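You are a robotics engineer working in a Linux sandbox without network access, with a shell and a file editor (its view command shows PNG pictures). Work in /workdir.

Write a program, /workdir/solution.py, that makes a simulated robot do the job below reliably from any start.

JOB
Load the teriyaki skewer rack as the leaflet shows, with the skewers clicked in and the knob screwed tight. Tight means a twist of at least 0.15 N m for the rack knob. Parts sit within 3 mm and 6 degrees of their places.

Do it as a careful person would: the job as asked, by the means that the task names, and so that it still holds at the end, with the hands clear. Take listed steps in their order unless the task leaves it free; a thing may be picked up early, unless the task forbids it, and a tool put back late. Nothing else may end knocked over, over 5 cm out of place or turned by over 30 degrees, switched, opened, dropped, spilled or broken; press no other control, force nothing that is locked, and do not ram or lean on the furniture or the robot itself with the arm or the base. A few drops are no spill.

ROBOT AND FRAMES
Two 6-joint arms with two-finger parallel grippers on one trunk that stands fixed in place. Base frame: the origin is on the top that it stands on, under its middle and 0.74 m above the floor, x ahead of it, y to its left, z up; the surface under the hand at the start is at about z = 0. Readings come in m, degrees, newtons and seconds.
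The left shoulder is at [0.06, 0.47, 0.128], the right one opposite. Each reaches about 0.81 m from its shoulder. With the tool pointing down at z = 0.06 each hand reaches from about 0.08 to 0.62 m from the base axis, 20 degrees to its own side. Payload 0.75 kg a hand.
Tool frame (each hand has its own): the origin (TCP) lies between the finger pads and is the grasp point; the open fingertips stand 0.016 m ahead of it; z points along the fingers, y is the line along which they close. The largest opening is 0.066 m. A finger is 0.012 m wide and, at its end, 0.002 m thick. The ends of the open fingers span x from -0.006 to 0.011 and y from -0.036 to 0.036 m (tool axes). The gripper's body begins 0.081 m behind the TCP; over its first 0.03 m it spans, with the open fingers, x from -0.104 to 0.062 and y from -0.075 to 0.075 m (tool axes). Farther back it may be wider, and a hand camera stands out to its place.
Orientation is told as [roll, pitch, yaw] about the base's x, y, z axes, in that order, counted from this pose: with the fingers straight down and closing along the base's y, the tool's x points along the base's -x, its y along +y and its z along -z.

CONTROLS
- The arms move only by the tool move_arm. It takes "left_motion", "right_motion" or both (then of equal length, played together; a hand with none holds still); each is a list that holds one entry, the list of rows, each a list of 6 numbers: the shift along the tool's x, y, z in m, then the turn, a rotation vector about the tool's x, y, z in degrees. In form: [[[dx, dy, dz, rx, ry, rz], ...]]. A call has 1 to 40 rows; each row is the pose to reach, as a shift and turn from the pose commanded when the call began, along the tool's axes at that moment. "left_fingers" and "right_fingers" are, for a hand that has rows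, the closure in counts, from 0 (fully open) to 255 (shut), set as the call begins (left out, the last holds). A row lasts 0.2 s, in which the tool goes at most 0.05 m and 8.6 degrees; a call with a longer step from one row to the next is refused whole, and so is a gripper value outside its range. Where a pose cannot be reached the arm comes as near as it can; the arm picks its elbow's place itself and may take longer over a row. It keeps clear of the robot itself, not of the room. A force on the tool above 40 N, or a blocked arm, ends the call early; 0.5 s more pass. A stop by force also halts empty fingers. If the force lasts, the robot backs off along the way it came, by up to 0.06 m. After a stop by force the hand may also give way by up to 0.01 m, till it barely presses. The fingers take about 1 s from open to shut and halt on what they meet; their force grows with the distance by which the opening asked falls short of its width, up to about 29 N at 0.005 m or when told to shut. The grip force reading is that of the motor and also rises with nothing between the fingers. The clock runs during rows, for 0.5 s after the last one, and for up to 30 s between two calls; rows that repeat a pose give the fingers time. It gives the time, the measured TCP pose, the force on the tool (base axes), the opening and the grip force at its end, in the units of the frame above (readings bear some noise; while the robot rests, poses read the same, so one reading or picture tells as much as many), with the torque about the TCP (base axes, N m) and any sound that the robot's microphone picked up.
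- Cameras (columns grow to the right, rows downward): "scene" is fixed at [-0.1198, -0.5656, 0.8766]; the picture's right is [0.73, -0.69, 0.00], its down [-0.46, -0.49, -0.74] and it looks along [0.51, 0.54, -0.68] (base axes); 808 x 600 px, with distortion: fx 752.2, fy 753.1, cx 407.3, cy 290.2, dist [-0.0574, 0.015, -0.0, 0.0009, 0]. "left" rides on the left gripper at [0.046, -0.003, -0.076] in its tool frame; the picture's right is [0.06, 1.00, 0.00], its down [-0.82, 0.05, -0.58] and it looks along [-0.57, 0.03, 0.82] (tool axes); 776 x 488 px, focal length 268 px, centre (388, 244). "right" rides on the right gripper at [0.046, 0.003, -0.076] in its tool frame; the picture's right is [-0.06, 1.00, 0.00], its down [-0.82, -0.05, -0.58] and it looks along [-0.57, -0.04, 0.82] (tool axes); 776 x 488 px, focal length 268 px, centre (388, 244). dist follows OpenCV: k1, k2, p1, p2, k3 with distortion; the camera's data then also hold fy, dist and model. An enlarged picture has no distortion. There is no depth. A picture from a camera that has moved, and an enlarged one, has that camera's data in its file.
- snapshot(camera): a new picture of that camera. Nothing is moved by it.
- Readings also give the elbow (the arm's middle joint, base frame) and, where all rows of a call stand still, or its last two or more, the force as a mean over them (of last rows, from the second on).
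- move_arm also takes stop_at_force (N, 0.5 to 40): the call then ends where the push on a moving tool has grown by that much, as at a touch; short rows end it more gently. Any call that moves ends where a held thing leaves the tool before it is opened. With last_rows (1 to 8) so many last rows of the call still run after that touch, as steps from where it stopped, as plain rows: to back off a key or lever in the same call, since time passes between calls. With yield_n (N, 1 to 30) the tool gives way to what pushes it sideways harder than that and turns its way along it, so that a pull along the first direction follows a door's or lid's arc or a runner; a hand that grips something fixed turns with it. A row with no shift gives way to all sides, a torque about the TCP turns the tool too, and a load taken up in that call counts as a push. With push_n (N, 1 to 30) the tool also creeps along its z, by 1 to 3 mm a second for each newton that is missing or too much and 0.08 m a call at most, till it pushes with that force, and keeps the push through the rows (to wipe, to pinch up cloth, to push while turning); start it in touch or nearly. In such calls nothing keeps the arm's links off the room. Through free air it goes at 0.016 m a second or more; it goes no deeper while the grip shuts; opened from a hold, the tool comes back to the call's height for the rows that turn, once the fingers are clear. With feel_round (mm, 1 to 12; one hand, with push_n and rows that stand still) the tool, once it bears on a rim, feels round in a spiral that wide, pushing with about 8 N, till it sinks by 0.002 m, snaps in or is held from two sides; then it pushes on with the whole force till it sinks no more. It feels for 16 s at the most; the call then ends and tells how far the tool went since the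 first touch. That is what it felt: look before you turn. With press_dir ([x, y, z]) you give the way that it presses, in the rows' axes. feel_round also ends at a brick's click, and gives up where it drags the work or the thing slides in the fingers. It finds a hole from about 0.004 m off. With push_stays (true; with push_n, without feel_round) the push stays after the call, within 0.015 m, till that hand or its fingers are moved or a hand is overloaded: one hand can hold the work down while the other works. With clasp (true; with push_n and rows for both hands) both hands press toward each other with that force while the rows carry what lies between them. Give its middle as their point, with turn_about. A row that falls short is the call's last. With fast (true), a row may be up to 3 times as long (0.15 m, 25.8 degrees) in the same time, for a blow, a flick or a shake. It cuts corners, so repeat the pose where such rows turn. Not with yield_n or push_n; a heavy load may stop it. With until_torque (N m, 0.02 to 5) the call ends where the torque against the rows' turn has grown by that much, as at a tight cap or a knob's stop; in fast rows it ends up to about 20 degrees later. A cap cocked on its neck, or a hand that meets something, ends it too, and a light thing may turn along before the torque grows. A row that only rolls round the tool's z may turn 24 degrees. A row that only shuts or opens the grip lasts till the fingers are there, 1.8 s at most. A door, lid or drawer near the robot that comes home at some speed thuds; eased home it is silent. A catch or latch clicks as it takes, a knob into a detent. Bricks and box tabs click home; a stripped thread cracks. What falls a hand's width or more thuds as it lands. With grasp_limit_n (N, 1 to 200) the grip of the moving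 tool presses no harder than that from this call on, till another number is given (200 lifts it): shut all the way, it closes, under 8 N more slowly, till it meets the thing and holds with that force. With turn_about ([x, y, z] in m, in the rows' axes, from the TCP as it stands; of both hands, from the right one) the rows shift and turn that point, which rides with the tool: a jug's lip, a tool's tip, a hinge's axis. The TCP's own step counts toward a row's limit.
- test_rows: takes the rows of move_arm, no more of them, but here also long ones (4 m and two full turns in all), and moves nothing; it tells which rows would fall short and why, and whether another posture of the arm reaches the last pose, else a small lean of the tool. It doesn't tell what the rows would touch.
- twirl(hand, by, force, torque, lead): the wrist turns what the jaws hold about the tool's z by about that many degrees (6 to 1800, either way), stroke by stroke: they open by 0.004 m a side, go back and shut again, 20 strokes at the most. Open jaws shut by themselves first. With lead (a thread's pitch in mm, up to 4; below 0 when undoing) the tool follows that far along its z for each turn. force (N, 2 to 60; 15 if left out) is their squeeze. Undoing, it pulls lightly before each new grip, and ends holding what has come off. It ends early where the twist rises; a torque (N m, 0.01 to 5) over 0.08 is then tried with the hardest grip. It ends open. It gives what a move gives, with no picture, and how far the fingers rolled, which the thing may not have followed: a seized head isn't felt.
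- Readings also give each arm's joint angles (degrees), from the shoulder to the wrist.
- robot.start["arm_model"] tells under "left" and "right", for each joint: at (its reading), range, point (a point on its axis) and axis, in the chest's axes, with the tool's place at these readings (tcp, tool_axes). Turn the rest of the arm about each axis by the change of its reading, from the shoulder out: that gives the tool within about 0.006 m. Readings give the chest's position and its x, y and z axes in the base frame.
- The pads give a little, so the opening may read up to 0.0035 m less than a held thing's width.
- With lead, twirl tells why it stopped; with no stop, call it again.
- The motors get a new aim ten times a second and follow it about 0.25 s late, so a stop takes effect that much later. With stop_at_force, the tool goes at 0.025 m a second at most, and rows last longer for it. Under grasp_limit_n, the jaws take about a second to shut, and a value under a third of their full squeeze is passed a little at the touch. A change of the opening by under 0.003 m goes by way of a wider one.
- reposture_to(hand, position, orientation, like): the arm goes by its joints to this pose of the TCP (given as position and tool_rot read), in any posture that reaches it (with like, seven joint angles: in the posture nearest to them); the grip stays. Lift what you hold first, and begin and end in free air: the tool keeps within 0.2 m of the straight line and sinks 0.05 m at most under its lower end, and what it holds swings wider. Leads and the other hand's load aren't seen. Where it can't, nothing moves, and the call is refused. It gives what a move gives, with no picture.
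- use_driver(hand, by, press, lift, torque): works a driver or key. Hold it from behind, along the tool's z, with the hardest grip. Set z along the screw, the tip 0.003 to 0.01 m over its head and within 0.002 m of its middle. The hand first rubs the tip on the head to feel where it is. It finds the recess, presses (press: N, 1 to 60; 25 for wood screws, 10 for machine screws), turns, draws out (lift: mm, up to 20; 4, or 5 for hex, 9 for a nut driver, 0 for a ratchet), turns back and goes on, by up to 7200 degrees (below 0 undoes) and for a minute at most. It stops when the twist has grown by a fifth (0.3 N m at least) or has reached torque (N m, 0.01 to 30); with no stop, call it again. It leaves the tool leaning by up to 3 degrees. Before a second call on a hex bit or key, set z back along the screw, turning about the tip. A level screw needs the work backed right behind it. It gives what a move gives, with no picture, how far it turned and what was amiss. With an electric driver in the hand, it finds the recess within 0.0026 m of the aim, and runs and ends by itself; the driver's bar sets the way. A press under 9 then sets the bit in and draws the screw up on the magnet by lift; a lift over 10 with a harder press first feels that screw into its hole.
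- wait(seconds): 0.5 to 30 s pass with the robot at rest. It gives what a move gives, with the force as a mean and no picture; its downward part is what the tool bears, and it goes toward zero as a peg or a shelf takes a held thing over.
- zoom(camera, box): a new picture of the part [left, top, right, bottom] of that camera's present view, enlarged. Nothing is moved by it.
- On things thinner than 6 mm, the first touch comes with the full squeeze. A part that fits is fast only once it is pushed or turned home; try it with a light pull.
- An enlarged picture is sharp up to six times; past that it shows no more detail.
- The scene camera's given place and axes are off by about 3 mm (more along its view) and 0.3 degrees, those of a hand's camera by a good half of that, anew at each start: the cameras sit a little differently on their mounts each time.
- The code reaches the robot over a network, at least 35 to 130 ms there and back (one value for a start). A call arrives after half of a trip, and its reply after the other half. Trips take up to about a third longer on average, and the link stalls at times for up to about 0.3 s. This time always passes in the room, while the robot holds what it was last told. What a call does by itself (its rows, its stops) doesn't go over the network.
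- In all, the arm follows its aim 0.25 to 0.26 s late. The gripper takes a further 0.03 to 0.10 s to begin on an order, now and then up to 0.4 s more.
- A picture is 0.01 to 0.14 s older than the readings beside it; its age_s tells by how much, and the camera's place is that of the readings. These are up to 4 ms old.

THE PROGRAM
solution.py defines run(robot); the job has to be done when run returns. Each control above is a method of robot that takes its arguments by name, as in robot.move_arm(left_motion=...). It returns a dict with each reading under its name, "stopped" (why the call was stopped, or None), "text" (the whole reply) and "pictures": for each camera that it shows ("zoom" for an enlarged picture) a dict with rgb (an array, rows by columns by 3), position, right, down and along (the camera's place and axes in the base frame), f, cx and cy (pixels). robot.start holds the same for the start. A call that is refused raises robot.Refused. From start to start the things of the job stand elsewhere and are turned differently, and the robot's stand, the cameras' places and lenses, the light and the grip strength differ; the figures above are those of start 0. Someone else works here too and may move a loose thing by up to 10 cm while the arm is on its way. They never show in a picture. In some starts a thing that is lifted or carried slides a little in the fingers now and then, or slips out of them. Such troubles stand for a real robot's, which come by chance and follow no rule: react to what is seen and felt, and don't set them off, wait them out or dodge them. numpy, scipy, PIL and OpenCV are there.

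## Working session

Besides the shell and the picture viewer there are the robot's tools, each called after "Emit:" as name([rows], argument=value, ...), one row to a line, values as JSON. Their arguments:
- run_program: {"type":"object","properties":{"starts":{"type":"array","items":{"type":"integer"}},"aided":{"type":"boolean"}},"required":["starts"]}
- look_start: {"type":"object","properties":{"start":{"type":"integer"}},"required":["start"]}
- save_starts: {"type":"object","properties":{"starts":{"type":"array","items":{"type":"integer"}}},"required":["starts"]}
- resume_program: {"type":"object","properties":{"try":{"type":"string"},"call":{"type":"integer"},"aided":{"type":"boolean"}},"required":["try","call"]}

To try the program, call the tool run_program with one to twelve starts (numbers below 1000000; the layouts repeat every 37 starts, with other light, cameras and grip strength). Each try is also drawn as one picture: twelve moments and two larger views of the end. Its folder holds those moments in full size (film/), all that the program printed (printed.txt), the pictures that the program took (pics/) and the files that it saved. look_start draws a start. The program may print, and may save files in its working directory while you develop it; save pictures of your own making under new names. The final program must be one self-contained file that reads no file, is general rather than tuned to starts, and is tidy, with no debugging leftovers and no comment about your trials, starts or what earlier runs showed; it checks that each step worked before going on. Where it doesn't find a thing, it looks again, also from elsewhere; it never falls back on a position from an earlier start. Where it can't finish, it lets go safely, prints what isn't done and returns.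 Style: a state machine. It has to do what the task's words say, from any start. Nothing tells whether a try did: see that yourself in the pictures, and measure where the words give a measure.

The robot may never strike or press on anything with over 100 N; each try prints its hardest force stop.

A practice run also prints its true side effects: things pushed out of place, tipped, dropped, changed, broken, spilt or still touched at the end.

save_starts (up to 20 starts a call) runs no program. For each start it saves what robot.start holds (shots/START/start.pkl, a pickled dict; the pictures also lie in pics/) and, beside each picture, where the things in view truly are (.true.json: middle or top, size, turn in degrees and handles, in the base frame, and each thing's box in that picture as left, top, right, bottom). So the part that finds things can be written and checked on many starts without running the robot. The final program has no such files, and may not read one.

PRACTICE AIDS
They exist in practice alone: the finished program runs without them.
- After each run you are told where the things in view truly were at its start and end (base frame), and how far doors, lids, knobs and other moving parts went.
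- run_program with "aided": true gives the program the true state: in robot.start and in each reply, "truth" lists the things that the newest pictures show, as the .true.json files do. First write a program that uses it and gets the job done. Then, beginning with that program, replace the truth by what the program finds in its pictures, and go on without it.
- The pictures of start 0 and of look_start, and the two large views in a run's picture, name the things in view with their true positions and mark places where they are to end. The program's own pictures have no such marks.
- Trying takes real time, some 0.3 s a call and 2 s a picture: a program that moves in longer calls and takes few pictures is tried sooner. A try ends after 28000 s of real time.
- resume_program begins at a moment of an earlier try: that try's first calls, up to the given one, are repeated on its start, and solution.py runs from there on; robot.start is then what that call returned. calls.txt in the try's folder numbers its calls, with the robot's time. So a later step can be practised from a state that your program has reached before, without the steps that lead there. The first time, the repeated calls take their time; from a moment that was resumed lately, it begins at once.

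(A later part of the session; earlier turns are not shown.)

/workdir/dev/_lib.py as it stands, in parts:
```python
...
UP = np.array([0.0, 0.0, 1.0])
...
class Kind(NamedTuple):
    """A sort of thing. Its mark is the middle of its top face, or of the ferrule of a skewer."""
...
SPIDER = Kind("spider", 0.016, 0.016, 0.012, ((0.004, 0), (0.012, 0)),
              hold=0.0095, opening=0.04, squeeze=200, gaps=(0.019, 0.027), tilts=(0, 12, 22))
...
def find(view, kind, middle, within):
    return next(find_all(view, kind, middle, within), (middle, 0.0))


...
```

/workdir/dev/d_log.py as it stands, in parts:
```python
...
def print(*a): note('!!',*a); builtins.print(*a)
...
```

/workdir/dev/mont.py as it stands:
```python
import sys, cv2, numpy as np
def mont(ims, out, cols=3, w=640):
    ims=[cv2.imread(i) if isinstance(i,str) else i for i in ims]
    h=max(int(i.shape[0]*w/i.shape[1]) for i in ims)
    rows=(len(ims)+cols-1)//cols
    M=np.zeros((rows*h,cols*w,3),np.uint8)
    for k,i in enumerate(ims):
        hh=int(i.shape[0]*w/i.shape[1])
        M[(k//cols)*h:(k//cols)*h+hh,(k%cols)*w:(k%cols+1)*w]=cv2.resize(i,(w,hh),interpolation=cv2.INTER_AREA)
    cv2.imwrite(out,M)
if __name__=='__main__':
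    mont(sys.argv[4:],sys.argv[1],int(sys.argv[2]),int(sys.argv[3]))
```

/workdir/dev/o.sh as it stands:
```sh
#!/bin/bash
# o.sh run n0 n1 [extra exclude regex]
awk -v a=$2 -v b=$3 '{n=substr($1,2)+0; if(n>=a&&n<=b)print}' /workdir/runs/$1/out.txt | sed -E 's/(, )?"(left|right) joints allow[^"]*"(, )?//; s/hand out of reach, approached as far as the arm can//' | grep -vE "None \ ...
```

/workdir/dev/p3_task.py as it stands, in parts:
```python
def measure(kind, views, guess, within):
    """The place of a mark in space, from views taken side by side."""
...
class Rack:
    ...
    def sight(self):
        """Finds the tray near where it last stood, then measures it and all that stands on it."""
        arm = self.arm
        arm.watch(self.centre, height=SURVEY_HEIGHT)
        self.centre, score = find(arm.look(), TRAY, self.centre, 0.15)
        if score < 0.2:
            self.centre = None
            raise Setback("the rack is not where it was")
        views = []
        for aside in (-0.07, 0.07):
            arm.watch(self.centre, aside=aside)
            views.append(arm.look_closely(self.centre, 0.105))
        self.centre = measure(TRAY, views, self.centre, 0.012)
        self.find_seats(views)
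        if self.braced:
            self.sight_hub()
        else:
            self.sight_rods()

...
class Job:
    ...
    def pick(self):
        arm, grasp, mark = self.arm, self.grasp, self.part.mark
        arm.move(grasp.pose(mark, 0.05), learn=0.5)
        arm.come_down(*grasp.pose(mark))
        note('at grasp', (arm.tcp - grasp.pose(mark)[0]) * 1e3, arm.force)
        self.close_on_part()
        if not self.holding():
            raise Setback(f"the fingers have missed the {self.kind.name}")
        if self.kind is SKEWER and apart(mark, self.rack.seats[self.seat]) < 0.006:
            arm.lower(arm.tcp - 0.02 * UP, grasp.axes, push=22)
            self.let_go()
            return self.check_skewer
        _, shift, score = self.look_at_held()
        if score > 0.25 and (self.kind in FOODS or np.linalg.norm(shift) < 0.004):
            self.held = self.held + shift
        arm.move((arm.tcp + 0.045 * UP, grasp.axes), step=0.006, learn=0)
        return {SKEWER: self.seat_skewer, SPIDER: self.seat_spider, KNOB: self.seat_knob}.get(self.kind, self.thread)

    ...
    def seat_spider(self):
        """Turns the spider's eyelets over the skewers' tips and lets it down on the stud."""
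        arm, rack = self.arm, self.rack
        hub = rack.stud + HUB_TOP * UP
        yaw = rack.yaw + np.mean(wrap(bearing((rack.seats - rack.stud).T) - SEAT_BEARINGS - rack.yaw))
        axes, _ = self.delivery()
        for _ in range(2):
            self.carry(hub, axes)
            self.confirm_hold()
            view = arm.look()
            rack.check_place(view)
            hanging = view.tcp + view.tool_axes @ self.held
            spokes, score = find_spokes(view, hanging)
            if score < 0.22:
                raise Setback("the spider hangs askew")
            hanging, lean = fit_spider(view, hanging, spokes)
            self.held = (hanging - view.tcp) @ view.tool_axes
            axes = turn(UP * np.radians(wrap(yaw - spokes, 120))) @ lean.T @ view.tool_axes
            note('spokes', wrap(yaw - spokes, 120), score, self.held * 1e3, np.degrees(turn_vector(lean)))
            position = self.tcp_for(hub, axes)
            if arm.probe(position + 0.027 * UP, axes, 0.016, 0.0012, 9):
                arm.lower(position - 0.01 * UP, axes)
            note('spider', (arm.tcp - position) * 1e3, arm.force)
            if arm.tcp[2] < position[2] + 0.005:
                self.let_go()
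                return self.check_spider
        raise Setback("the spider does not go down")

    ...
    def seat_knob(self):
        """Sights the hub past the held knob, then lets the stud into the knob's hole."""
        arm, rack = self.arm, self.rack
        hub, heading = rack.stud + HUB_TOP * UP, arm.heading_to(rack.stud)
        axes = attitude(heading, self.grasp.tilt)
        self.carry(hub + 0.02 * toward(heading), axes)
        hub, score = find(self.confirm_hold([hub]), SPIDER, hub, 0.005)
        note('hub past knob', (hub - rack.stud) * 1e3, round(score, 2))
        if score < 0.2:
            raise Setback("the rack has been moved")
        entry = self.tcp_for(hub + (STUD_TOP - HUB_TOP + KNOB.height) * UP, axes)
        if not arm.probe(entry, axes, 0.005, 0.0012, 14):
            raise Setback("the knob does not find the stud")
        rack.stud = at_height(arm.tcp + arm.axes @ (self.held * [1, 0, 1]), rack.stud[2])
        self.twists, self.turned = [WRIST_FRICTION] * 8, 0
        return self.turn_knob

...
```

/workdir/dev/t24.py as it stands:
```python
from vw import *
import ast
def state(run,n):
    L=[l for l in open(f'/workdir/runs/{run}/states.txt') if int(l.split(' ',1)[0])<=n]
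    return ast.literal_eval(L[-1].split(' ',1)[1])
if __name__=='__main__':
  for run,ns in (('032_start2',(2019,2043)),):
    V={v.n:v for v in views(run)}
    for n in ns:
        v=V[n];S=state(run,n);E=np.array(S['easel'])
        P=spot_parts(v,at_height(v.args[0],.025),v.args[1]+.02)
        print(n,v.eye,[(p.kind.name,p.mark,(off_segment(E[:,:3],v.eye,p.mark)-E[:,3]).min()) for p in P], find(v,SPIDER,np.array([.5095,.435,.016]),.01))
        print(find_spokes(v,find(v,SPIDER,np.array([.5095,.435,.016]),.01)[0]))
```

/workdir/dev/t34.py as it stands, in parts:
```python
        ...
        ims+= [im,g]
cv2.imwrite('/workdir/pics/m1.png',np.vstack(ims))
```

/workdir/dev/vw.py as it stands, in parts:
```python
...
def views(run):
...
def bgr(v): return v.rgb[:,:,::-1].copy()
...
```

Emit:
run_program(starts=[185,186,187,188,189,190,191,192,193,194,195,196], aided=true)

```text
start 185: the program ran to its end; ended at 1889 s after 1416 calls; force stops 0; side effects: none; picture: runs/033_start185/film.png
truly, at the start (base frame, m): skewer rack middle [0.361, 0.145, 0.094], turned -90.0 degrees; chicken chunk middle [0.22, 0.445, 0.02], turned 107.0 degrees; chicken chunk middle [0.241, 0.376, 0.02], turned 154.0 degrees; chicken chunk middle [0.262, 0.307, 0.02], turned -159.0 degrees; mushroom cap middle [0.25, -0.027, 0.021], turned 118.0 degrees; mushroom cap middle [0.247, -0.099, 0.021], turned 165.0 degrees; mushroom cap middle [0.243, -0.171, 0.021], turned -148.0 degrees; chicken chunk middle [0.289, 0.466, 0.02], turned 169.0 degrees; chicken chunk middle [0.31, 0.397, 0.02], turned -144.0 degrees; chicken chunk middle [0.331, 0.328, 0.02], turned -97.0 degrees; pineapple chunk middle [0.32, -0.031, 0.018], turned -180.0 degrees; pineapple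 chunk middle [0.317, -0.104, 0.018], turned -133.0 degrees; pineapple chunk middle [0.315, -0.176, 0.018], turned -86.0 degrees; broccoli crown middle [0.394, -0.034, 0.029], turned -149.0 degrees; broccoli crown middle [0.39, -0.106, 0.029], turned -102.0 degrees; broccoli crown middle [0.387, -0.178, 0.029], turned -55.0 degrees
truly, at the end (base frame, m): skewer rack middle [0.361, 0.145, 0.094], turned -90.0 degrees; chicken chunk middle [0.39, 0.095, 0.042], turned -52.0 degrees; chicken chunk middle [0.303, 0.146, 0.042], turned 88.0 degrees; chicken chunk middle [0.391, 0.095, 0.088], turned -168.0 degrees; mushroom cap middle [0.392, 0.095, 0.065], turned 144.0 degrees; mushroom cap middle [0.302, 0.146, 0.065], turned -178.0 degrees; mushroom cap middle [0.391, 0.194, 0.065], turned -137.0 degrees; chicken chunk middle [0.391, 0.196, 0.042], turned 118.0 degrees; chicken chunk middle [0.304, 0.145, 0.088], turned 176.0 degrees; chicken chunk middle [0.39, 0.194, 0.088], turned -139.0 degrees; pineapple chunk middle [0.388, 0.095, 0.108], turned -166.0 degrees; pineapple chunk middle [0.302, 0.145, 0.108], turned -122.0 degrees; pineapple chunk middle [0.391, 0.193, 0.108], turned -63.0 degrees; broccoli crown middle [0.302, 0.146, 0.135], turned -150.0 degrees; broccoli crown middle [0.389, 0.095, 0.135], turned -62.0 degrees; broccoli crown middle [0.391, 0.196, 0.135], turned -24.0 degrees

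start 186: the program ran to its end; ended at 2419 s after 1723 calls; force stops 0; side effects: none; picture: runs/033_start186/film.png
truly, at the start (base frame, m): skewer rack middle [0.379, 0.095, 0.094], turned -91.0 degrees; chicken chunk middle [0.181, 0.41, 0.02], turned 81.0 degrees; chicken chunk middle [0.169, 0.339, 0.02], turned 128.0 degrees; chicken chunk middle [0.158, 0.268, 0.02], turned 175.0 degrees; mushroom cap middle [0.226, -0.081, 0.021], turned 122.0 degrees; mushroom cap middle [0.228, -0.153, 0.021], turned 169.0 degrees; mushroom cap middle [0.229, -0.225, 0.021], turned -144.0 degrees; chicken chunk middle [0.252, 0.398, 0.02], turned 143.0 degrees; chicken chunk middle [0.24, 0.327, 0.02], turned -170.0 degrees; chicken chunk middle [0.229, 0.256, 0.02], turned -123.0 degrees; pineapple chunk middle [0.297, -0.08, 0.018], turned -176.0 degrees; pineapple chunk middle [0.299, -0.153, 0.018], turned -129.0 degrees; pineapple chunk middle [0.301, -0.226, 0.018], turned -82.0 degrees; broccoli crown middle [0.37, -0.078, 0.029], turned -145.0 degrees; broccoli crown middle [0.371, -0.15, 0.029], turned -98.0 degrees; broccoli crown middle [0.373, -0.222, 0.029], turned -51.0 degrees
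truly, at the end (base frame, m): skewer rack middle [0.379, 0.095, 0.094], turned -91.0 degrees; chicken chunk middle [0.322, 0.095, 0.088], turned 41.0 degrees; chicken chunk middle [0.407, 0.044, 0.042], turned -12.0 degrees; chicken chunk middle [0.409, 0.144, 0.042], turned 164.0 degrees; mushroom cap middle [0.407, 0.045, 0.065], turned 143.0 degrees; mushroom cap middle [0.321, 0.097, 0.065], turned -168.0 degrees; mushroom cap middle [0.411, 0.144, 0.065], turned -127.0 degrees; chicken chunk middle [0.321, 0.096, 0.042], turned 126.0 degrees; chicken chunk middle [0.411, 0.143, 0.088], turned 152.0 degrees; chicken chunk middle [0.406, 0.045, 0.088], turned -136.0 degrees; pineapple chunk middle [0.405, 0.045, 0.108], turned -163.0 degrees; pineapple chunk middle [0.321, 0.095, 0.108], turned -113.0 degrees; pineapple chunk middle [0.411, 0.142, 0.108], turned -60.0 degrees; broccoli crown middle [0.409, 0.045, 0.135], turned -161.0 degrees; broccoli crown middle [0.409, 0.144, 0.135], turned -61.0 degrees; broccoli crown middle [0.319, 0.095, 0.135], turned 8.0 degrees
thread: stopped in row 11 (left hand): the held thing left the tool; the commanded pose is now the measured one
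approach: the broccoli is not where it was

start 187: the program ran to its end; ended at 1808 s after 1368 calls; force stops 0; side effects: none; picture: runs/033_start187/film.png
truly, at the start (base frame, m): skewer rack middle [0.36, 0.144, 0.094], turned -92.0 degrees; chicken chunk middle [0.25, 0.475, 0.02], turned 92.0 degrees; chicken chunk middle [0.252, 0.403, 0.02], turned 139.0 degrees; chicken chunk middle [0.255, 0.331, 0.02], turned -174.0 degrees; mushroom cap middle [0.239, -0.02, 0.021], turned 119.0 degrees; mushroom cap middle [0.236, -0.092, 0.021], turned 166.0 degrees; mushroom cap middle [0.233, -0.164, 0.021], turned -147.0 degrees; chicken chunk middle [0.321, 0.478, 0.02], turned 154.0 degrees; chicken chunk middle [0.324, 0.406, 0.02], turned -159.0 degrees; chicken chunk middle [0.327, 0.334, 0.02], turned -112.0 degrees; pineapple chunk middle [0.309, -0.023, 0.018], turned -179.0 degrees; pineapple chunk middle [0.307, -0.096, 0.018], turned -132.0 degrees; pineapple chunk middle [0.305, -0.168, 0.018], turned -85.0 degrees; broccoli crown middle [0.383, -0.025, 0.029], turned -148.0 degrees; broccoli crown middle [0.38, -0.097, 0.029], turned -101.0 degrees; broccoli crown middle [0.377, -0.169, 0.029], turned -54.0 degrees
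truly, at the end (base frame, m): skewer rack middle [0.359, 0.144, 0.094], turned -92.0 degrees; chicken chunk middle [0.386, 0.094, 0.042], turned 41.0 degrees; chicken chunk middle [0.301, 0.146, 0.042], turned 112.0 degrees; chicken chunk middle [0.389, 0.194, 0.042], turned 156.0 degrees; mushroom cap middle [0.386, 0.093, 0.065], turned 146.0 degrees; mushroom cap middle [0.301, 0.147, 0.065], turned -178.0 degrees; mushroom cap middle [0.389, 0.193, 0.065], turned -141.0 degrees; chicken chunk middle [0.385, 0.093, 0.088], turned 105.0 degrees; chicken chunk middle [0.3, 0.147, 0.088], turned 164.0 degrees; chicken chunk middle [0.388, 0.194, 0.088], turned -149.0 degrees; pineapple chunk middle [0.384, 0.093, 0.108], turned -165.0 degrees; pineapple chunk middle [0.3, 0.145, 0.108], turned -119.0 degrees; pineapple chunk middle [0.39, 0.192, 0.108], turned -63.0 degrees; broccoli crown middle [0.388, 0.093, 0.135], turned -147.0 degrees; broccoli crown middle [0.3, 0.147, 0.135], turned -93.0 degrees; broccoli crown middle [0.389, 0.195, 0.135], turned -20.0 degrees

start 188: the program ran to its end; ended at 2290 s after 1548 calls; force stops 0; side effects: none; picture: runs/033_start188/film.png
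truly, at the start (base frame, m): skewer rack middle [0.391, 0.146, 0.094], turned -88.0 degrees; chicken chunk middle [0.198, 0.447, 0.02], turned 109.0 degrees; chicken chunk middle [0.221, 0.378, 0.02], turned 156.0 degrees; chicken chunk middle [0.244, 0.31, 0.02], turned -157.0 degrees; mushroom cap middle [0.274, -0.012, 0.021], turned 116.0 degrees; mushroom cap middle [0.268, -0.084, 0.021], turned 163.0 degrees; mushroom cap middle [0.261, -0.155, 0.021], turned -150.0 degrees; chicken chunk middle [0.266, 0.47, 0.02], turned 171.0 degrees; chicken chunk middle [0.289, 0.401, 0.02], turned -142.0 degrees; chicken chunk middle [0.312, 0.333, 0.02], turned -95.0 degrees; pineapple chunk middle [0.344, -0.018, 0.018], turned 178.0 degrees; pineapple chunk middle [0.338, -0.091, 0.018], turned -135.0 degrees; pineapple chunk middle [0.333, -0.163, 0.018], turned -88.0 degrees; broccoli crown middle [0.418, -0.024, 0.029], turned -151.0 degrees; broccoli crown middle [0.411, -0.096, 0.029], turned -104.0 degrees; broccoli crown middle [0.404, -0.168, 0.029], turned -57.0 degrees
truly, at the end (base frame, m): skewer rack middle [0.391, 0.146, 0.094], turned -88.0 degrees; chicken chunk middle [0.419, 0.198, 0.042], turned 57.0 degrees; chicken chunk middle [0.423, 0.097, 0.042], turned 118.0 degrees; chicken chunk middle [0.334, 0.143, 0.088], turned -166.0 degrees; mushroom cap middle [0.423, 0.097, 0.065], turned 137.0 degrees; mushroom cap middle [0.334, 0.145, 0.065], turned 178.0 degrees; mushroom cap middle [0.418, 0.198, 0.065], turned -136.0 degrees; chicken chunk middle [0.334, 0.142, 0.042], turned 132.0 degrees; chicken chunk middle [0.423, 0.097, 0.088], turned -173.0 degrees; chicken chunk middle [0.42, 0.197, 0.088], turned -131.0 degrees; pineapple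 chunk middle [0.421, 0.097, 0.108], turned -169.0 degrees; pineapple chunk middle [0.333, 0.142, 0.108], turned -120.0 degrees; pineapple chunk middle [0.42, 0.196, 0.108], turned -71.0 degrees; broccoli crown middle [0.421, 0.097, 0.135], turned -146.0 degrees; broccoli crown middle [0.333, 0.144, 0.135], turned -96.0 degrees; broccoli crown middle [0.276, -0.012, 0.029], turned -36.0 degrees
approach: the broccoli is not where it was
approach: the broccoli is not where it was
approach: the broccoli is not where it was
approach: the broccoli is not where it was
approach: the broccoli is not where it was

start 189: the program ran to its end; ended at 4077 s after 2930 calls; force stops 0; side effects: none; picture: runs/033_start189/film.png
truly, at the start (base frame, m): skewer rack middle [0.361, 0.145, 0.094], turned -90.0 degrees; chicken chunk middle [0.198, 0.468, 0.02], turned 93.0 degrees; chicken chunk middle [0.201, 0.396, 0.02], turned 140.0 degrees; chicken chunk middle [0.205, 0.324, 0.02], turned -173.0 degrees; mushroom cap middle [0.313, -0.016, 0.021], turned 117.0 degrees; mushroom cap middle [0.307, -0.087, 0.021], turned 164.0 degrees; mushroom cap middle [0.302, -0.159, 0.021], turned -149.0 degrees; chicken chunk middle [0.269, 0.472, 0.02], turned 155.0 degrees; chicken chunk middle [0.273, 0.4, 0.02], turned -158.0 degrees; chicken chunk middle [0.277, 0.328, 0.02], turned -111.0 degrees; pineapple chunk middle [0.383, -0.021, 0.018], turned 179.0 degrees; pineapple chunk middle [0.378, -0.094, 0.018], turned -134.0 degrees; pineapple chunk middle [0.374, -0.167, 0.018], turned -87.0 degrees; broccoli crown middle [0.457, -0.026, 0.029], turned -150.0 degrees; broccoli crown middle [0.451, -0.098, 0.029], turned -103.0 degrees; broccoli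 crown middle [0.445, -0.17, 0.029], turned -56.0 degrees
truly, at the end (base frame, m): skewer rack middle [0.364, 0.14, 0.094], turned -92.0 degrees; chicken chunk middle [0.308, 0.141, 0.088], turned 40.0 degrees; chicken chunk middle [0.393, 0.088, 0.042], turned -92.0 degrees; chicken chunk middle [0.396, 0.189, 0.042], turned 163.0 degrees; mushroom cap middle [0.393, 0.088, 0.065], turned 104.0 degrees; mushroom cap middle [0.307, 0.141, 0.065], turned -162.0 degrees; mushroom cap middle [0.396, 0.188, 0.065], turned -142.0 degrees; chicken chunk middle [0.392, 0.089, 0.088], turned 164.0 degrees; chicken chunk middle [0.394, 0.188, 0.088], turned -152.0 degrees; pineapple chunk middle [0.391, 0.088, 0.108], turned -177.0 degrees; pineapple chunk middle [0.306, 0.14, 0.108], turned -130.0 degrees; pineapple chunk middle [0.398, 0.187, 0.108], turned -38.0 degrees; broccoli crown middle [0.394, 0.189, 0.135], turned -97.0 degrees; broccoli crown middle [0.39, 0.089, 0.135], turned 8.0 degrees; broccoli crown middle [0.307, 0.14, 0.135], turned 24.0 degrees; skewer brace middle [0.351, 0.14, 0.169], turned -92.0 degrees
check_pile: the broccoli is not on its skewer
put_down: stopped in row 9 (left hand): the held thing left the tool; the commanded pose is now the measured one
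inspect: the fingers have missed the broccoli
approach: the broccoli is not where it was
seat_knob: the knob does not find the stud
seat_knob: stopped in row 2 (left hand): the held thing left the tool; the commanded pose is now the measured one
sight_rack: the spider cannot be measured
sight_rack: the spider cannot be measured
sight_rack: the spider cannot be measured
sight_rack: the spider cannot be measured
sight_rack: the spider cannot be measured
sight_rack: the spider cannot be measured
sight_rack: the spider cannot be measured
sight_rack: the spider cannot be measured
sight_rack: the spider cannot be measured

start 190: the program ran to its end; ended at 2026 s after 1480 calls; force stops 0; side effects: none; picture: runs/033_start190/film.png
truly, at the start (base frame, m): skewer rack middle [0.371, 0.135, 0.094], turned -93.0 degrees; chicken chunk middle [0.223, 0.486, 0.02], turned 90.0 degrees; chicken chunk middle [0.223, 0.414, 0.02], turned 137.0 degrees; chicken chunk middle [0.224, 0.342, 0.02], turned -176.0 degrees; mushroom cap middle [0.275, -0.035, 0.021], turned 123.0 degrees; mushroom cap middle [0.277, -0.107, 0.021], turned 170.0 degrees; mushroom cap middle [0.28, -0.179, 0.021], turned -143.0 degrees; chicken chunk middle [0.295, 0.486, 0.02], turned 152.0 degrees; chicken chunk middle [0.295, 0.414, 0.02], turned -161.0 degrees; chicken chunk middle [0.296, 0.342, 0.02], turned -114.0 degrees; pineapple chunk middle [0.345, -0.033, 0.018], turned -175.0 degrees; pineapple chunk middle [0.348, -0.106, 0.018], turned -128.0 degrees; pineapple chunk middle [0.352, -0.178, 0.018], turned -81.0 degrees; broccoli crown middle [0.419, -0.03, 0.029], turned -144.0 degrees; broccoli crown middle [0.421, -0.102, 0.029], turned -97.0 degrees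; broccoli crown middle [0.423, -0.174, 0.029], turned -50.0 degrees
truly, at the end (base frame, m): skewer rack middle [0.321, 0.148, 0.094], turned -94.0 degrees; chicken chunk middle [0.346, 0.095, 0.042], turned 168.0 degrees; chicken chunk middle [0.264, 0.151, 0.042], turned -146.0 degrees; chicken chunk middle [0.354, 0.195, 0.042], turned 153.0 degrees; mushroom cap middle [0.348, 0.095, 0.065], turned -90.0 degrees; mushroom cap middle [0.264, 0.152, 0.065], turned -176.0 degrees; mushroom cap middle [0.355, 0.195, 0.065], turned -143.0 degrees; chicken chunk middle [0.348, 0.095, 0.088], turned -150.0 degrees; chicken chunk middle [0.262, 0.152, 0.088], turned 156.0 degrees; chicken chunk middle [0.355, 0.194, 0.088], turned -152.0 degrees; pineapple chunk middle [0.348, 0.094, 0.108], turned -41.0 degrees; pineapple chunk middle [0.263, 0.15, 0.108], turned -124.0 degrees; pineapple chunk middle [0.355, 0.195, 0.108], turned -63.0 degrees; broccoli crown middle [0.346, 0.096, 0.135], turned -149.0 degrees; broccoli crown middle [0.261, 0.152, 0.135], turned -96.0 degrees; broccoli crown middle [0.354, 0.196, 0.135], turned -25.0 degrees
pick: the arm fell short

start 191: the program ran to its end; ended at 1845 s after 1387 calls; force stops 0; side effects: none; picture: runs/033_start191/film.png
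truly, at the start (base frame, m): skewer rack middle [0.368, 0.14, 0.094], turned -88.0 degrees; chicken chunk middle [0.233, 0.503, 0.02], turned 89.0 degrees; chicken chunk middle [0.232, 0.431, 0.02], turned 136.0 degrees; chicken chunk middle [0.231, 0.359, 0.02], turned -177.0 degrees; mushroom cap middle [0.257, -0.023, 0.021], turned 118.0 degrees; mushroom cap middle [0.253, -0.095, 0.021], turned 165.0 degrees; mushroom cap middle [0.249, -0.167, 0.021], turned -148.0 degrees; chicken chunk middle [0.305, 0.502, 0.02], turned 151.0 degrees; chicken chunk middle [0.304, 0.43, 0.02], turned -162.0 degrees; chicken chunk middle [0.303, 0.358, 0.02], turned -115.0 degrees; pineapple chunk middle [0.327, -0.028, 0.018], turned 180.0 degrees; pineapple chunk middle [0.324, -0.101, 0.018], turned -133.0 degrees; pineapple chunk middle [0.321, -0.173, 0.018], turned -86.0 degrees; broccoli crown middle [0.401, -0.032, 0.029], turned -149.0 degrees; broccoli crown middle [0.397, -0.104, 0.029], turned -102.0 degrees; broccoli crown middle [0.392, -0.176, 0.029], turned -55.0 degrees
truly, at the end (base frame, m): skewer rack middle [0.368, 0.14, 0.094], turned -88.0 degrees; chicken chunk middle [0.399, 0.092, 0.042], turned -67.0 degrees; chicken chunk middle [0.309, 0.138, 0.042], turned 129.0 degrees; chicken chunk middle [0.394, 0.189, 0.042], turned 152.0 degrees; mushroom cap middle [0.397, 0.091, 0.065], turned 144.0 degrees; mushroom cap middle [0.309, 0.137, 0.065], turned 180.0 degrees; mushroom cap middle [0.395, 0.189, 0.065], turned -140.0 degrees; chicken chunk middle [0.398, 0.089, 0.088], turned 94.0 degrees; chicken chunk middle [0.31, 0.138, 0.088], turned 155.0 degrees; chicken chunk middle [0.396, 0.19, 0.088], turned -155.0 degrees; pineapple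 chunk middle [0.397, 0.089, 0.108], turned -167.0 degrees; pineapple chunk middle [0.309, 0.136, 0.108], turned -121.0 degrees; pineapple chunk middle [0.395, 0.189, 0.108], turned -66.0 degrees; broccoli crown middle [0.399, 0.091, 0.135], turned -147.0 degrees; broccoli crown middle [0.308, 0.138, 0.135], turned -101.0 degrees; broccoli crown middle [0.394, 0.191, 0.135], turned -24.0 degrees
pick: the arm fell short

start 192: the program ran to its end; ended at 2071 s after 1532 calls; force stops 0; side effects: none; picture: runs/033_start192/film.png
truly, at the start (base frame, m): skewer rack middle [0.361, 0.145, 0.094], turned -90.0 degrees; chicken chunk middle [0.186, 0.451, 0.02], turned 92.0 degrees; chicken chunk middle [0.189, 0.379, 0.02], turned 139.0 degrees; chicken chunk middle [0.191, 0.307, 0.02], turned -174.0 degrees; mushroom cap middle [0.233, -0.007, 0.021], turned 119.0 degrees; mushroom cap middle [0.231, -0.079, 0.021], turned 166.0 degrees; mushroom cap middle [0.228, -0.151, 0.021], turned -147.0 degrees; chicken chunk middle [0.258, 0.454, 0.02], turned 154.0 degrees; chicken chunk middle [0.261, 0.382, 0.02], turned -159.0 degrees; chicken chunk middle [0.263, 0.31, 0.02], turned -112.0 degrees; pineapple chunk middle [0.304, -0.01, 0.018], turned -179.0 degrees; pineapple chunk middle [0.302, -0.083, 0.018], turned -132.0 degrees; pineapple chunk middle [0.3, -0.155, 0.018], turned -85.0 degrees; broccoli crown middle [0.378, -0.012, 0.029], turned -148.0 degrees; broccoli crown middle [0.375, -0.084, 0.029], turned -101.0 degrees; broccoli crown middle [0.372, -0.156, 0.029], turned -54.0 degrees
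truly, at the end (base frame, m): skewer rack middle [0.361, 0.145, 0.094], turned -90.0 degrees; chicken chunk middle [0.302, 0.144, 0.088], turned 43.0 degrees; chicken chunk middle [0.39, 0.094, 0.042], turned -90.0 degrees; chicken chunk middle [0.389, 0.194, 0.088], turned 170.0 degrees; mushroom cap middle [0.39, 0.094, 0.065], turned 147.0 degrees; mushroom cap middle [0.303, 0.143, 0.065], turned -174.0 degrees; mushroom cap middle [0.39, 0.195, 0.065], turned -141.0 degrees; chicken chunk middle [0.303, 0.144, 0.042], turned 164.0 degrees; chicken chunk middle [0.389, 0.196, 0.042], turned 152.0 degrees; chicken chunk middle [0.389, 0.093, 0.088], turned -133.0 degrees; pineapple chunk middle [0.388, 0.094, 0.108], turned -162.0 degrees; pineapple chunk middle [0.301, 0.143, 0.108], turned -118.0 degrees; pineapple chunk middle [0.39, 0.193, 0.108], turned -78.0 degrees; broccoli crown middle [0.304, 0.144, 0.135], turned 167.0 degrees; broccoli crown middle [0.39, 0.095, 0.135], turned -64.0 degrees; broccoli crown middle [0.387, 0.195, 0.135], turned -28.0 degrees
approach: the pineapple is not where it was

start 193: the program ran to its end; ended at 1794 s after 1347 calls; force stops 0; side effects: none; picture: runs/033_start193/film.png
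truly, at the start (base frame, m): skewer rack middle [0.389, 0.14, 0.094], turned -94.0 degrees; chicken chunk middle [0.226, 0.492, 0.02], turned 83.0 degrees; chicken chunk middle [0.217, 0.421, 0.02], turned 130.0 degrees; chicken chunk middle [0.208, 0.349, 0.02], turned 177.0 degrees; mushroom cap middle [0.225, -0.036, 0.021], turned 122.0 degrees; mushroom cap middle [0.227, -0.108, 0.021], turned 169.0 degrees; mushroom cap middle [0.228, -0.18, 0.021], turned -144.0 degrees; chicken chunk middle [0.297, 0.483, 0.02], turned 145.0 degrees; chicken chunk middle [0.288, 0.412, 0.02], turned -168.0 degrees; chicken chunk middle [0.28, 0.34, 0.02], turned -121.0 degrees; pineapple chunk middle [0.296, -0.035, 0.018], turned -176.0 degrees; pineapple chunk middle [0.297, -0.108, 0.018], turned -129.0 degrees; pineapple chunk middle [0.3, -0.181, 0.018], turned -82.0 degrees; broccoli crown middle [0.37, -0.033, 0.029], turned -145.0 degrees; broccoli crown middle [0.37, -0.105, 0.029], turned -98.0 degrees; broccoli crown middle [0.371, -0.178, 0.029], turned -51.0 degrees
truly, at the end (base frame, m): skewer rack middle [0.389, 0.14, 0.094], turned -94.0 degrees; chicken chunk middle [0.333, 0.143, 0.042], turned 171.0 degrees; chicken chunk middle [0.415, 0.089, 0.042], turned -46.0 degrees; chicken chunk middle [0.422, 0.187, 0.042], turned 156.0 degrees; mushroom cap middle [0.414, 0.088, 0.065], turned 147.0 degrees; mushroom cap middle [0.332, 0.143, 0.065], turned -165.0 degrees; mushroom cap middle [0.423, 0.187, 0.065], turned -135.0 degrees; chicken chunk middle [0.333, 0.143, 0.088], turned 89.0 degrees; chicken chunk middle [0.415, 0.088, 0.088], turned 157.0 degrees; chicken chunk middle [0.423, 0.187, 0.088], turned -155.0 degrees; pineapple chunk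 middle [0.413, 0.086, 0.108], turned -158.0 degrees; pineapple chunk middle [0.332, 0.142, 0.108], turned -111.0 degrees; pineapple chunk middle [0.422, 0.186, 0.108], turned -57.0 degrees; broccoli crown middle [0.414, 0.089, 0.135], turned -136.0 degrees; broccoli crown middle [0.33, 0.145, 0.135], turned -82.0 degrees; broccoli crown middle [0.421, 0.188, 0.135], turned -17.0 degrees

start 194: the program ran to its end; ended at 1978 s after 1457 calls; force stops 0; side effects: none; picture: runs/033_start194/film.png
truly, at the start (base frame, m): skewer rack middle [0.376, 0.135, 0.094], turned -90.0 degrees; chicken chunk middle [0.214, 0.447, 0.02], turned 106.0 degrees; chicken chunk middle [0.233, 0.378, 0.02], turned 153.0 degrees; chicken chunk middle [0.253, 0.308, 0.02], turned -160.0 degrees; mushroom cap middle [0.21, -0.024, 0.021], turned 119.0 degrees; mushroom cap middle [0.208, -0.096, 0.021], turned 166.0 degrees; mushroom cap middle [0.206, -0.168, 0.021], turned -147.0 degrees; chicken chunk middle [0.283, 0.466, 0.02], turned 168.0 degrees; chicken chunk middle [0.303, 0.397, 0.02], turned -145.0 degrees; chicken chunk middle [0.322, 0.328, 0.02], turned -98.0 degrees; pineapple chunk middle [0.28, -0.026, 0.018], turned -179.0 degrees; pineapple chunk middle [0.279, -0.099, 0.018], turned -132.0 degrees; pineapple chunk middle [0.278, -0.172, 0.018], turned -85.0 degrees; broccoli crown middle [0.354, -0.027, 0.029], turned -148.0 degrees; broccoli crown middle [0.351, -0.099, 0.029], turned -101.0 degrees; broccoli crown middle [0.349, -0.172, 0.029], turned -54.0 degrees
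truly, at the end (base frame, m): skewer rack middle [0.376, 0.135, 0.094], turned -90.0 degrees; chicken chunk middle [0.404, 0.085, 0.042], turned -143.0 degrees; chicken chunk middle [0.318, 0.134, 0.042], turned 128.0 degrees; chicken chunk middle [0.405, 0.084, 0.088], turned -169.0 degrees; mushroom cap middle [0.405, 0.083, 0.065], turned 144.0 degrees; mushroom cap middle [0.318, 0.136, 0.065], turned -171.0 degrees; mushroom cap middle [0.405, 0.184, 0.065], turned -137.0 degrees; chicken chunk middle [0.406, 0.185, 0.042], turned 115.0 degrees; chicken chunk middle [0.317, 0.133, 0.088], turned -105.0 degrees; chicken chunk middle [0.405, 0.183, 0.088], turned -139.0 degrees; pineapple chunk middle [0.404, 0.082, 0.108], turned -162.0 degrees; pineapple chunk middle [0.317, 0.133, 0.108], turned -118.0 degrees; pineapple chunk middle [0.406, 0.183, 0.108], turned -79.0 degrees; broccoli crown middle [0.405, 0.085, 0.135], turned -166.0 degrees; broccoli crown middle [0.317, 0.135, 0.135], turned -90.0 degrees; broccoli crown middle [0.404, 0.184, 0.135], turned -21.0 degrees

start 195: the program ran to its end; ended at 1913 s after 1367 calls; force stops 0; side effects: none; picture: runs/033_start195/film.png
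truly, at the start (base frame, m): skewer rack middle [0.361, 0.145, 0.094], turned -90.0 degrees; chicken chunk middle [0.233, 0.452, 0.02], turned 95.0 degrees; chicken chunk middle [0.238, 0.38, 0.02], turned 142.0 degrees; chicken chunk middle [0.244, 0.309, 0.02], turned -171.0 degrees; mushroom cap middle [0.264, -0.022, 0.021], turned 125.0 degrees; mushroom cap middle [0.269, -0.094, 0.021], turned 172.0 degrees; mushroom cap middle [0.274, -0.166, 0.021], turned -141.0 degrees; chicken chunk middle [0.304, 0.458, 0.02], turned 157.0 degrees; chicken chunk middle [0.31, 0.386, 0.02], turned -156.0 degrees; chicken chunk middle [0.316, 0.315, 0.02], turned -109.0 degrees; pineapple chunk middle [0.334, -0.017, 0.018], turned -173.0 degrees; pineapple chunk middle [0.34, -0.09, 0.018], turned -126.0 degrees; pineapple chunk middle [0.346, -0.162, 0.018], turned -79.0 degrees; broccoli crown middle [0.408, -0.011, 0.029], turned -142.0 degrees; broccoli crown middle [0.413, -0.083, 0.029], turned -95.0 degrees; broccoli crown middle [0.417, -0.155, 0.029], turned -48.0 degrees
truly, at the end (base frame, m): skewer rack middle [0.361, 0.145, 0.094], turned -90.0 degrees; chicken chunk middle [0.388, 0.095, 0.042], turned -49.0 degrees; chicken chunk middle [0.303, 0.144, 0.042], turned 126.0 degrees; chicken chunk middle [0.39, 0.094, 0.088], turned 176.0 degrees; mushroom cap middle [0.39, 0.093, 0.065], turned 146.0 degrees; mushroom cap middle [0.302, 0.146, 0.065], turned -172.0 degrees; mushroom cap middle [0.391, 0.195, 0.065], turned -139.0 degrees; chicken chunk middle [0.389, 0.194, 0.042], turned 115.0 degrees; chicken chunk middle [0.303, 0.144, 0.088], turned 168.0 degrees; chicken chunk middle [0.389, 0.195, 0.088], turned -151.0 degrees; pineapple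 chunk middle [0.388, 0.093, 0.108], turned 174.0 degrees; pineapple chunk middle [0.301, 0.143, 0.108], turned -118.0 degrees; pineapple chunk middle [0.39, 0.193, 0.108], turned -56.0 degrees; broccoli crown middle [0.389, 0.095, 0.135], turned -140.0 degrees; broccoli crown middle [0.302, 0.146, 0.135], turned -88.0 degrees; broccoli crown middle [0.389, 0.194, 0.135], turned -21.0 degrees

start 196: the program ran to its end; ended at 2192 s after 1739 calls; force stops 6, the hardest at 63 N; side effects: none; picture: runs/033_start196/film.png
truly, at the start (base frame, m): skewer rack middle [0.361, 0.145, 0.094], turned -90.0 degrees; chicken chunk middle [0.224, 0.477, 0.02], turned 72.0 degrees; chicken chunk middle [0.201, 0.408, 0.02], turned 119.0 degrees; chicken chunk middle [0.179, 0.34, 0.02], turned 166.0 degrees; mushroom cap middle [0.267, -0.025, 0.021], turned 126.0 degrees; mushroom cap middle [0.273, -0.096, 0.021], turned 173.0 degrees; mushroom cap middle [0.279, -0.168, 0.021], turned -140.0 degrees; chicken chunk middle [0.292, 0.454, 0.02], turned 134.0 degrees; chicken chunk middle [0.27, 0.386, 0.02], turned -179.0 degrees; chicken chunk middle [0.247, 0.317, 0.02], turned -132.0 degrees; pineapple chunk middle [0.337, -0.019, 0.018], turned -172.0 degrees; pineapple chunk middle [0.344, -0.092, 0.018], turned -125.0 degrees; pineapple chunk middle [0.351, -0.164, 0.018], turned -78.0 degrees; broccoli crown middle [0.411, -0.012, 0.029], turned -141.0 degrees; broccoli crown middle [0.416, -0.084, 0.029], turned -94.0 degrees; broccoli crown middle [0.422, -0.156, 0.029], turned -47.0 degrees
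truly, at the end (base frame, m): skewer rack middle [0.227, 0.185, 0.094], turned -111.0 degrees; chicken chunk middle [0.172, 0.205, 0.042], turned -103.0 degrees; chicken chunk middle [0.237, 0.128, 0.042], turned -70.0 degrees; chicken chunk middle [0.272, 0.221, 0.042], turned 92.0 degrees; mushroom cap middle [0.237, 0.128, 0.065], turned 125.0 degrees; mushroom cap middle [0.174, 0.205, 0.065], turned -180.0 degrees; mushroom cap middle [0.272, 0.222, 0.065], turned -162.0 degrees; chicken chunk middle [0.173, 0.204, 0.088], turned 62.0 degrees; chicken chunk middle [0.235, 0.129, 0.088], turned 131.0 degrees; chicken chunk middle [0.272, 0.222, 0.088], turned 180.0 degrees; pineapple chunk middle [0.235, 0.13, 0.108], turned 74.0 degrees; pineapple chunk middle [0.171, 0.203, 0.108], turned -150.0 degrees; pineapple chunk middle [0.272, 0.22, 0.108], turned -79.0 degrees; broccoli crown middle [0.235, 0.129, 0.135], turned -164.0 degrees; broccoli crown middle [0.171, 0.205, 0.135], turned -138.0 degrees; broccoli crown middle [0.271, 0.222, 0.135], turned -41.0 degrees
thread: stopped in row 9 (left hand): the held thing left the tool; the commanded pose is now the measured one
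seat_knob: the knob does not find the stud
seat_knob: stopped in row 2 (left hand): the arm was blocked; the commanded pose is now the measured one
recover: stopped in row 10 (left hand): the force on the tool passed its limit at 63 N (the readings are from after the stop); the commanded pose is now the measured one
recover: stopped in row 10 (left hand): the force on the tool passed its limit at 47 N (the readings are from after the stop); the commanded pose is now the measured one
recover: stopped in row 10 (left hand): the force on the tool passed its limit at 51 N (the readings are from after the stop); the commanded pose is now the measured one
recover: stopped in row 10 (left hand): the force on the tool passed its limit at 55 N (the readings are from after the stop); the commanded pose is now the measured one
recover: stopped in row 10 (left hand): the force on the tool passed its limit at 47 N (the readings are from after the stop); the commanded pose is now the measured one
```

```bash
cd /workdir/dev; for s in 185 186 187 188 189 190 191 192 193 194 195 196; do echo "== $s $(awk '/===== 2 spider/{p=1} p&&/spokes|\] spider|\] hub|probe|SLID/' ../runs/033_start$s/out.txt | sed 's/  */ /g; s/^\[[0-9]*\] //; s/\(probe [0-9]* \[[^]]*\]\).*/\1/; s/\(spider \[[^]]*\]\).*/\1/; s/\(\.[0-9]\)[0-9]*/\1/g; s/\[ /[/g; s/ \]/]/g; s/probe /p/; s/hub past knob/HPK/' | head -9 | tr '\n' ' ')"; done; python - <<'E'
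from vw import *
ims=[]
for s in (189,196):
    V=[v for v in views(f'033_start{s}') if v.state in('seat_spider','check_spider','seat_knob') or (v.kind=='knob' and v.by=='sight_hub')]
    for v in V[1:6]:
        im=bgr(v);cv2.putText(im,'%d %s'%(v.n,v.by[:12]),(5,35),0,1.2,(0,255,255),2);ims.append(im)
mont(ims,'/workdir/pics/m1.png',5,320)
E
```

```text
== 185 spokes 0.4 0.5 [-0.7 -1.4 8.0] [-0.0 0.0 -0.] p0 [-0.3 -0.2 -22.8] spider [-0.4 0.2 -0.7] hub [0.9 0.2 -1.4] HPK [0.2 -0.5 148.] 0.4 p0 [-0.6 -0.2 -1.7] p1 [-1.9 0.1 -6.1] hub [0.0 -0.7 -0.0] 
== 186 spokes 0.1 0.5 [2.1 -1.5 8.1] [0.6 -0.4 0.0] p0 [-0.4 0.1 -20.5] spider [-0.6 0.1 -1.3] hub [0.8 -0.5 -2.4] HPK [0.4 -0.1 148.] 0.3 p0 [-1.8 0.3 -6.5] hub [-0.0 -1.2 -0.4] 
== 187 spokes -0.5 0.4 [-1. 0.8 7.5] [-0.2 -0.3 -0.3] p0 [0.2 -0.1 -21.4] spider [0.5 -0.0 -1.0] hub [0.1 1.0 -1.5] HPK [0.0 -0.1 148.] 0.3 p0 [0.3 -1.1 -5.6] hub [0.4 0.6 -0.6] 
== 188 
== 189 spokes -1.5 0.3 [-0.0 -1.8 7.2] [0.2 -1.7 0.5] p0 [-0.6 0.9 -22.] spider [-0.7 1.1 -1.5] hub [1.1 -0.4 -3.0] HPK [-0.1 -0.2 148.] 0.4 p0 [-0.8 0.6 0.1] p1 [-1.5 1.8 -4.9] p2 [0.2 -2.1 1.3] p3 [1.1 1.7 4.6] 
== 190 spokes 0.0 0.5 [-1.0 0.8 8.4] [0.0 0.8 -0.3] p0 [-0.3 -0.2 -21.9] spider [0.0 -0.2 -1.2] hub [-0.5 0.8 -1.3] HPK [-0.0 -0.0 148.] 0.2 p0 [1.2 -1.2 -6.2] hub [0.4 1.0 -0.5] 
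== 191 spokes -1.5 0.4 [0.7 0.2 8.0] [0.1 -0.7 -0.0] p0 [-0.2 0.6 -21.3] spider [-0.2 0.1 -1.2] hub [-0.3 0.2 -1.7] HPK [0.1 -0.1 148.] 0.4 p0 [1.8 -0.7 -8.3] hub [-1.4 0.6 -1.0] 
== 192 spokes 0.0 0.5 [0.2 0.8 8.4] [-0.5 0.3 -0.3] p0 [0.4 0.3 -20.6] spider [0.3 0.7 -2.3] hub [-0.7 -0.1 -2.9] HPK [0.0 -0.1 148.] 0.4 p0 [1.6 0.9 -6.1] hub [-1.3 0.4 -0.2] 
== 193 spokes 0.2 0.4 [0.2 -1.2 8.6] [-0.0 0.6 -0.3] p0 [0.0 -0.1 -20.9] spider [-0.2 -0.3 -2.0] hub [0.9 -0.6 -2.5] HPK [0.0 -0.1 148.] 0.4 p0 [-0.8 0.7 -6.4] hub [-0.0 -1.4 -0.4] 
== 194 spokes 0.5 0.5 [-0.2 -1.6 7.4] [0.8 -0.5 0.3] p0 [-0.4 0.2 -24.1] spider [-0.3 0.3 -1.0] hub [0.9 -0.2 -1.8] HPK [-0.0 -0.3 148.] 0.4 p0 [0.1 0.0 -8.3] hub [-0.9 -1.0 -1.1] 
== 195 SLID 6.2 spokes -13.6 0.3 [1.5 -1.5 12.6] [0.9 0.4 -0.0] p0 [0.0 1.1 -21.9] spider [-0.0 1.1 -0.0] hub [0.1 -0.3 -2.4] HPK [0.3 -0.0 148.] 0.4 p0 [0.1 0.7 -6.7] hub [-1.0 -1.0 0.6] 
== 196 spokes -0.0 0.5 [0.6 -0.0 8.4] [-0.2 -2.0 0.6] p0 [0.0 -0.5 -5.1] p1 [-0.3 -0.3 -21.0] spider [0.1 -1.0 -2.0] hub [1.1 -0.2 -2.7] HPK [-0.2 -0.0 148.] 0.4 p0 [0.0 1.0 3.1] p1 [-2.5 -0.1 -2.7] p2 [0.0 -1.3 3.4] 
```

View /workdir/pics/m1.png

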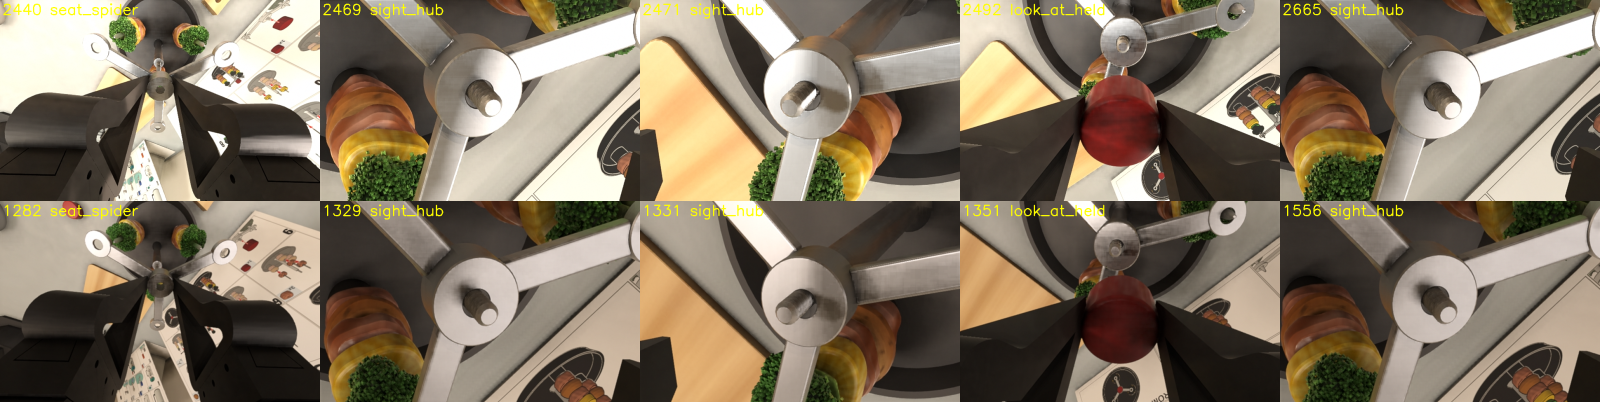

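```bash
cd /workdir/dev; H=40 W=130 ./o.sh 033_start196 1335 1700 "-- |=====|truth|seen|lags|>>|fit|measure spider"; cat > t36.py <<'E'
from t24 import *
for s in (185,186,187,189,190,191,192,193,194,195,196):
    run=f'033_start{s}';V=[v for v in views(run) if v.by=='sight_hub'][:2];g=V[0].args[0];o=[]
    hub=measure(SPIDER,V,g,.006)
    for r in (.0018,.0021,.0024):
        K=Kind('stud',0,0,.003,((r,0),))
        try:
            p=measure(K,V,hub+.011*UP,.002);o.append('%s %.2f'%(((p-hub)*1e3).round(1),min(find(v,K,p,.001)[1] for v in V)))
        except Setback: o.append('-')
    print(s,*o,sep=' | ')
E
python t36.py
```

```text
[1340] measure knob [177.24 104.98 22.63] [0.45 0.47] 0.08
[1340] measure knob [177.18 104.83 21.93] [0.47 0.51] 0.05
[1345] at grasp [ 0.69 0.33 -0.82] [ 0. -0.1 2.6]
[1348] held [ 0.31 -0. 0.07] [-1.28 0.06 0. ] 0.47 0.0281
[1351] held [-0.97 0.06 0.07] [ 0.93 -0.37 0. ] 0.48 0.0281
[1351] hub past knob [ -0.2 -0.01 148. ] 0.46
[1369] probe 0 [0.04 1.04 3.1 ] [ 2.2 -0.7 12.2]
[1379] probe 1 [-2.54 -0.18 -2.71] [ 0.3 -2.2 11.5]
[1387] probe 2 [ 0.04 -1.36 3.41] [ 3.3 -2.4 11.6]
[1394] probe 3 [0.84 1.94 3.4 ] [ 1.7 -1.2 11.3]
[1407] probe 4 [-2.54 -0.08 -2.61] [-0.2 -0.4 11.1]
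[1420] probe 5 [ 2.34 -1.66 3.81] [ 1.1 -1.1 10.4]
[1427] probe 6 [-0.86 2.94 3.39] [ 3.4 -1.8 11.1]
[1433] probe 7 [-1.26 -2.86 3.61] [ 3. -2.2 11.3]
[1441] probe 8 [3.14 0.84 3.51] [ 3.2 -4.7 6.1]
[1449] probe 9 [-2.75 -0.07 0.79] [ 3.9 -3.9 11.9]
[1475] probe 10 [ 1.63 -3.25 6.82] [ 2.4 -1. 13.1]
[1496] probe 11 [1.33 3.65 6.39] [ 1.1 0. 15.6]
[1507] probe 12 [-2.96 -1.45 5.5 ] [ 3.2 -1.2 11.3]
[1521] probe 13 [ 3.93 -1.15 6.52] [ 0.4 -0.8 13.9]
[1521] !! seat_knob: the knob does not find the stud
[1524] put [150. 230. 0.] 0 1
[1538] set down [ 1.75 -0.69 4.02] [-69.14 -4.29 137.39 0.03 46.66 -2.65]
[1554] rack [363.04 144.87 31.62] 0.61 1.53
[1558] hub [ 0.23 0.06 -2.43]
[1560] grasp left [152.21 227.44 22. ] 0 50
[1567] measure knob [152.56 228.41 21.63] [0.52 0.45] 0.06
[1567] measure knob [152.44 228.17 22.7 ] [0.53 0.45] 0.15
[1572] at grasp [ 0.35 -0.18 -0.15] [ 0.6 -0.6 2.4]
[1575] held [0.14 0. 0.85] [ 0.78 -0.09 0. ] 0.54 0.0289
[1578] held [ 0.91 -0.09 0.86] [ 0.05 -0.17 0. ] 0.44 0.0289
[1578] hub past knob [ -0.11 -0.18 148. ] 0.46
[1592] probe 0 [-2.08 -0.29 -4.9 ] [-1.2 -1.2 11.6]
[1604] probe 1 [-2.18 -0.09 -4.8 ] [-1.1 0. 7.1]
[1611] probe 2 [ 0. -1.17 1.51] [ 2.7 -2.4 11.2]
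[1621] probe 3 [1.4 1.53 1.21] [ 1.5 -1.5 11.3]
[1633] probe 4 [-2.18 -0.29 -4.8 ] [ 1.6 -0.8 12.1]
[1642] probe 5 [ 2.7 -1.67 1.82] [ 3.2 -2.7 12.2]
[1653] probe 6 [-0.9 2.93 1.4 ] [ 2. -2.4 11.8]
[1661] probe 7 [-1.19 -2.27 1.91] [ 0.9 -0.3 8. ]
185 | [-0.8 -0.2 12.2] 0.24 | [-0.9 -0.  12.7] 0.38 | [-1.   0.2 12.8] 0.29
186 | [-1.4  0.4 12.6] 0.28 | [-1.1  0.7 12.8] 0.27 | [-1.1  0.7 12.9] 0.23
187 | [-0.3 -0.9 12. ] 0.27 | [-0.2 -1.  12.1] 0.37 | [ 0.2 -1.6 -1.8] 0.32
189 | [-0.7  0.1 12.1] 0.25 | [-0.9  0.3 12.6] 0.32 | [-1.1  0.1 12.1] 0.24
190 | [ 0.  -0.5 13.1] 0.30 | [ 0.6 -0.6 12.6] 0.40 | [ 0.6 -0.4 12.7] 0.29
191 | [-0.5 -0.2 13.1] 0.23 | [ 0.3 -0.5 12.3] 0.28 | [-0.3 -0.2  0.4] 0.25
192 | [ 1.  -0.1 11.6] 0.22 | [ 0.6  0.2 12.4] 0.36 | [ 0.6  0.2 12.5] 0.35
193 | [-1.1  0.8 12.8] 0.35 | [-0.5  0.8 12.3] 0.32 | [-0.3  1.  12.3] 0.27
194 | [-1.   0.2 12.3] 0.22 | [-0.9  0.4 12.4] 0.33 | [-1.1  0.6 12.8] 0.31
195 | [-0.  -0.1 12.4] 0.30 | [-0.3  0.2 13.1] 0.35 | [-0.4  0.2  0.5] 0.32
196 | [-1.6  0.1 12.9] 0.32 | [-1.1  0.  12.4] 0.37 | [-0.7 -0.3 11.5] 0.29
```

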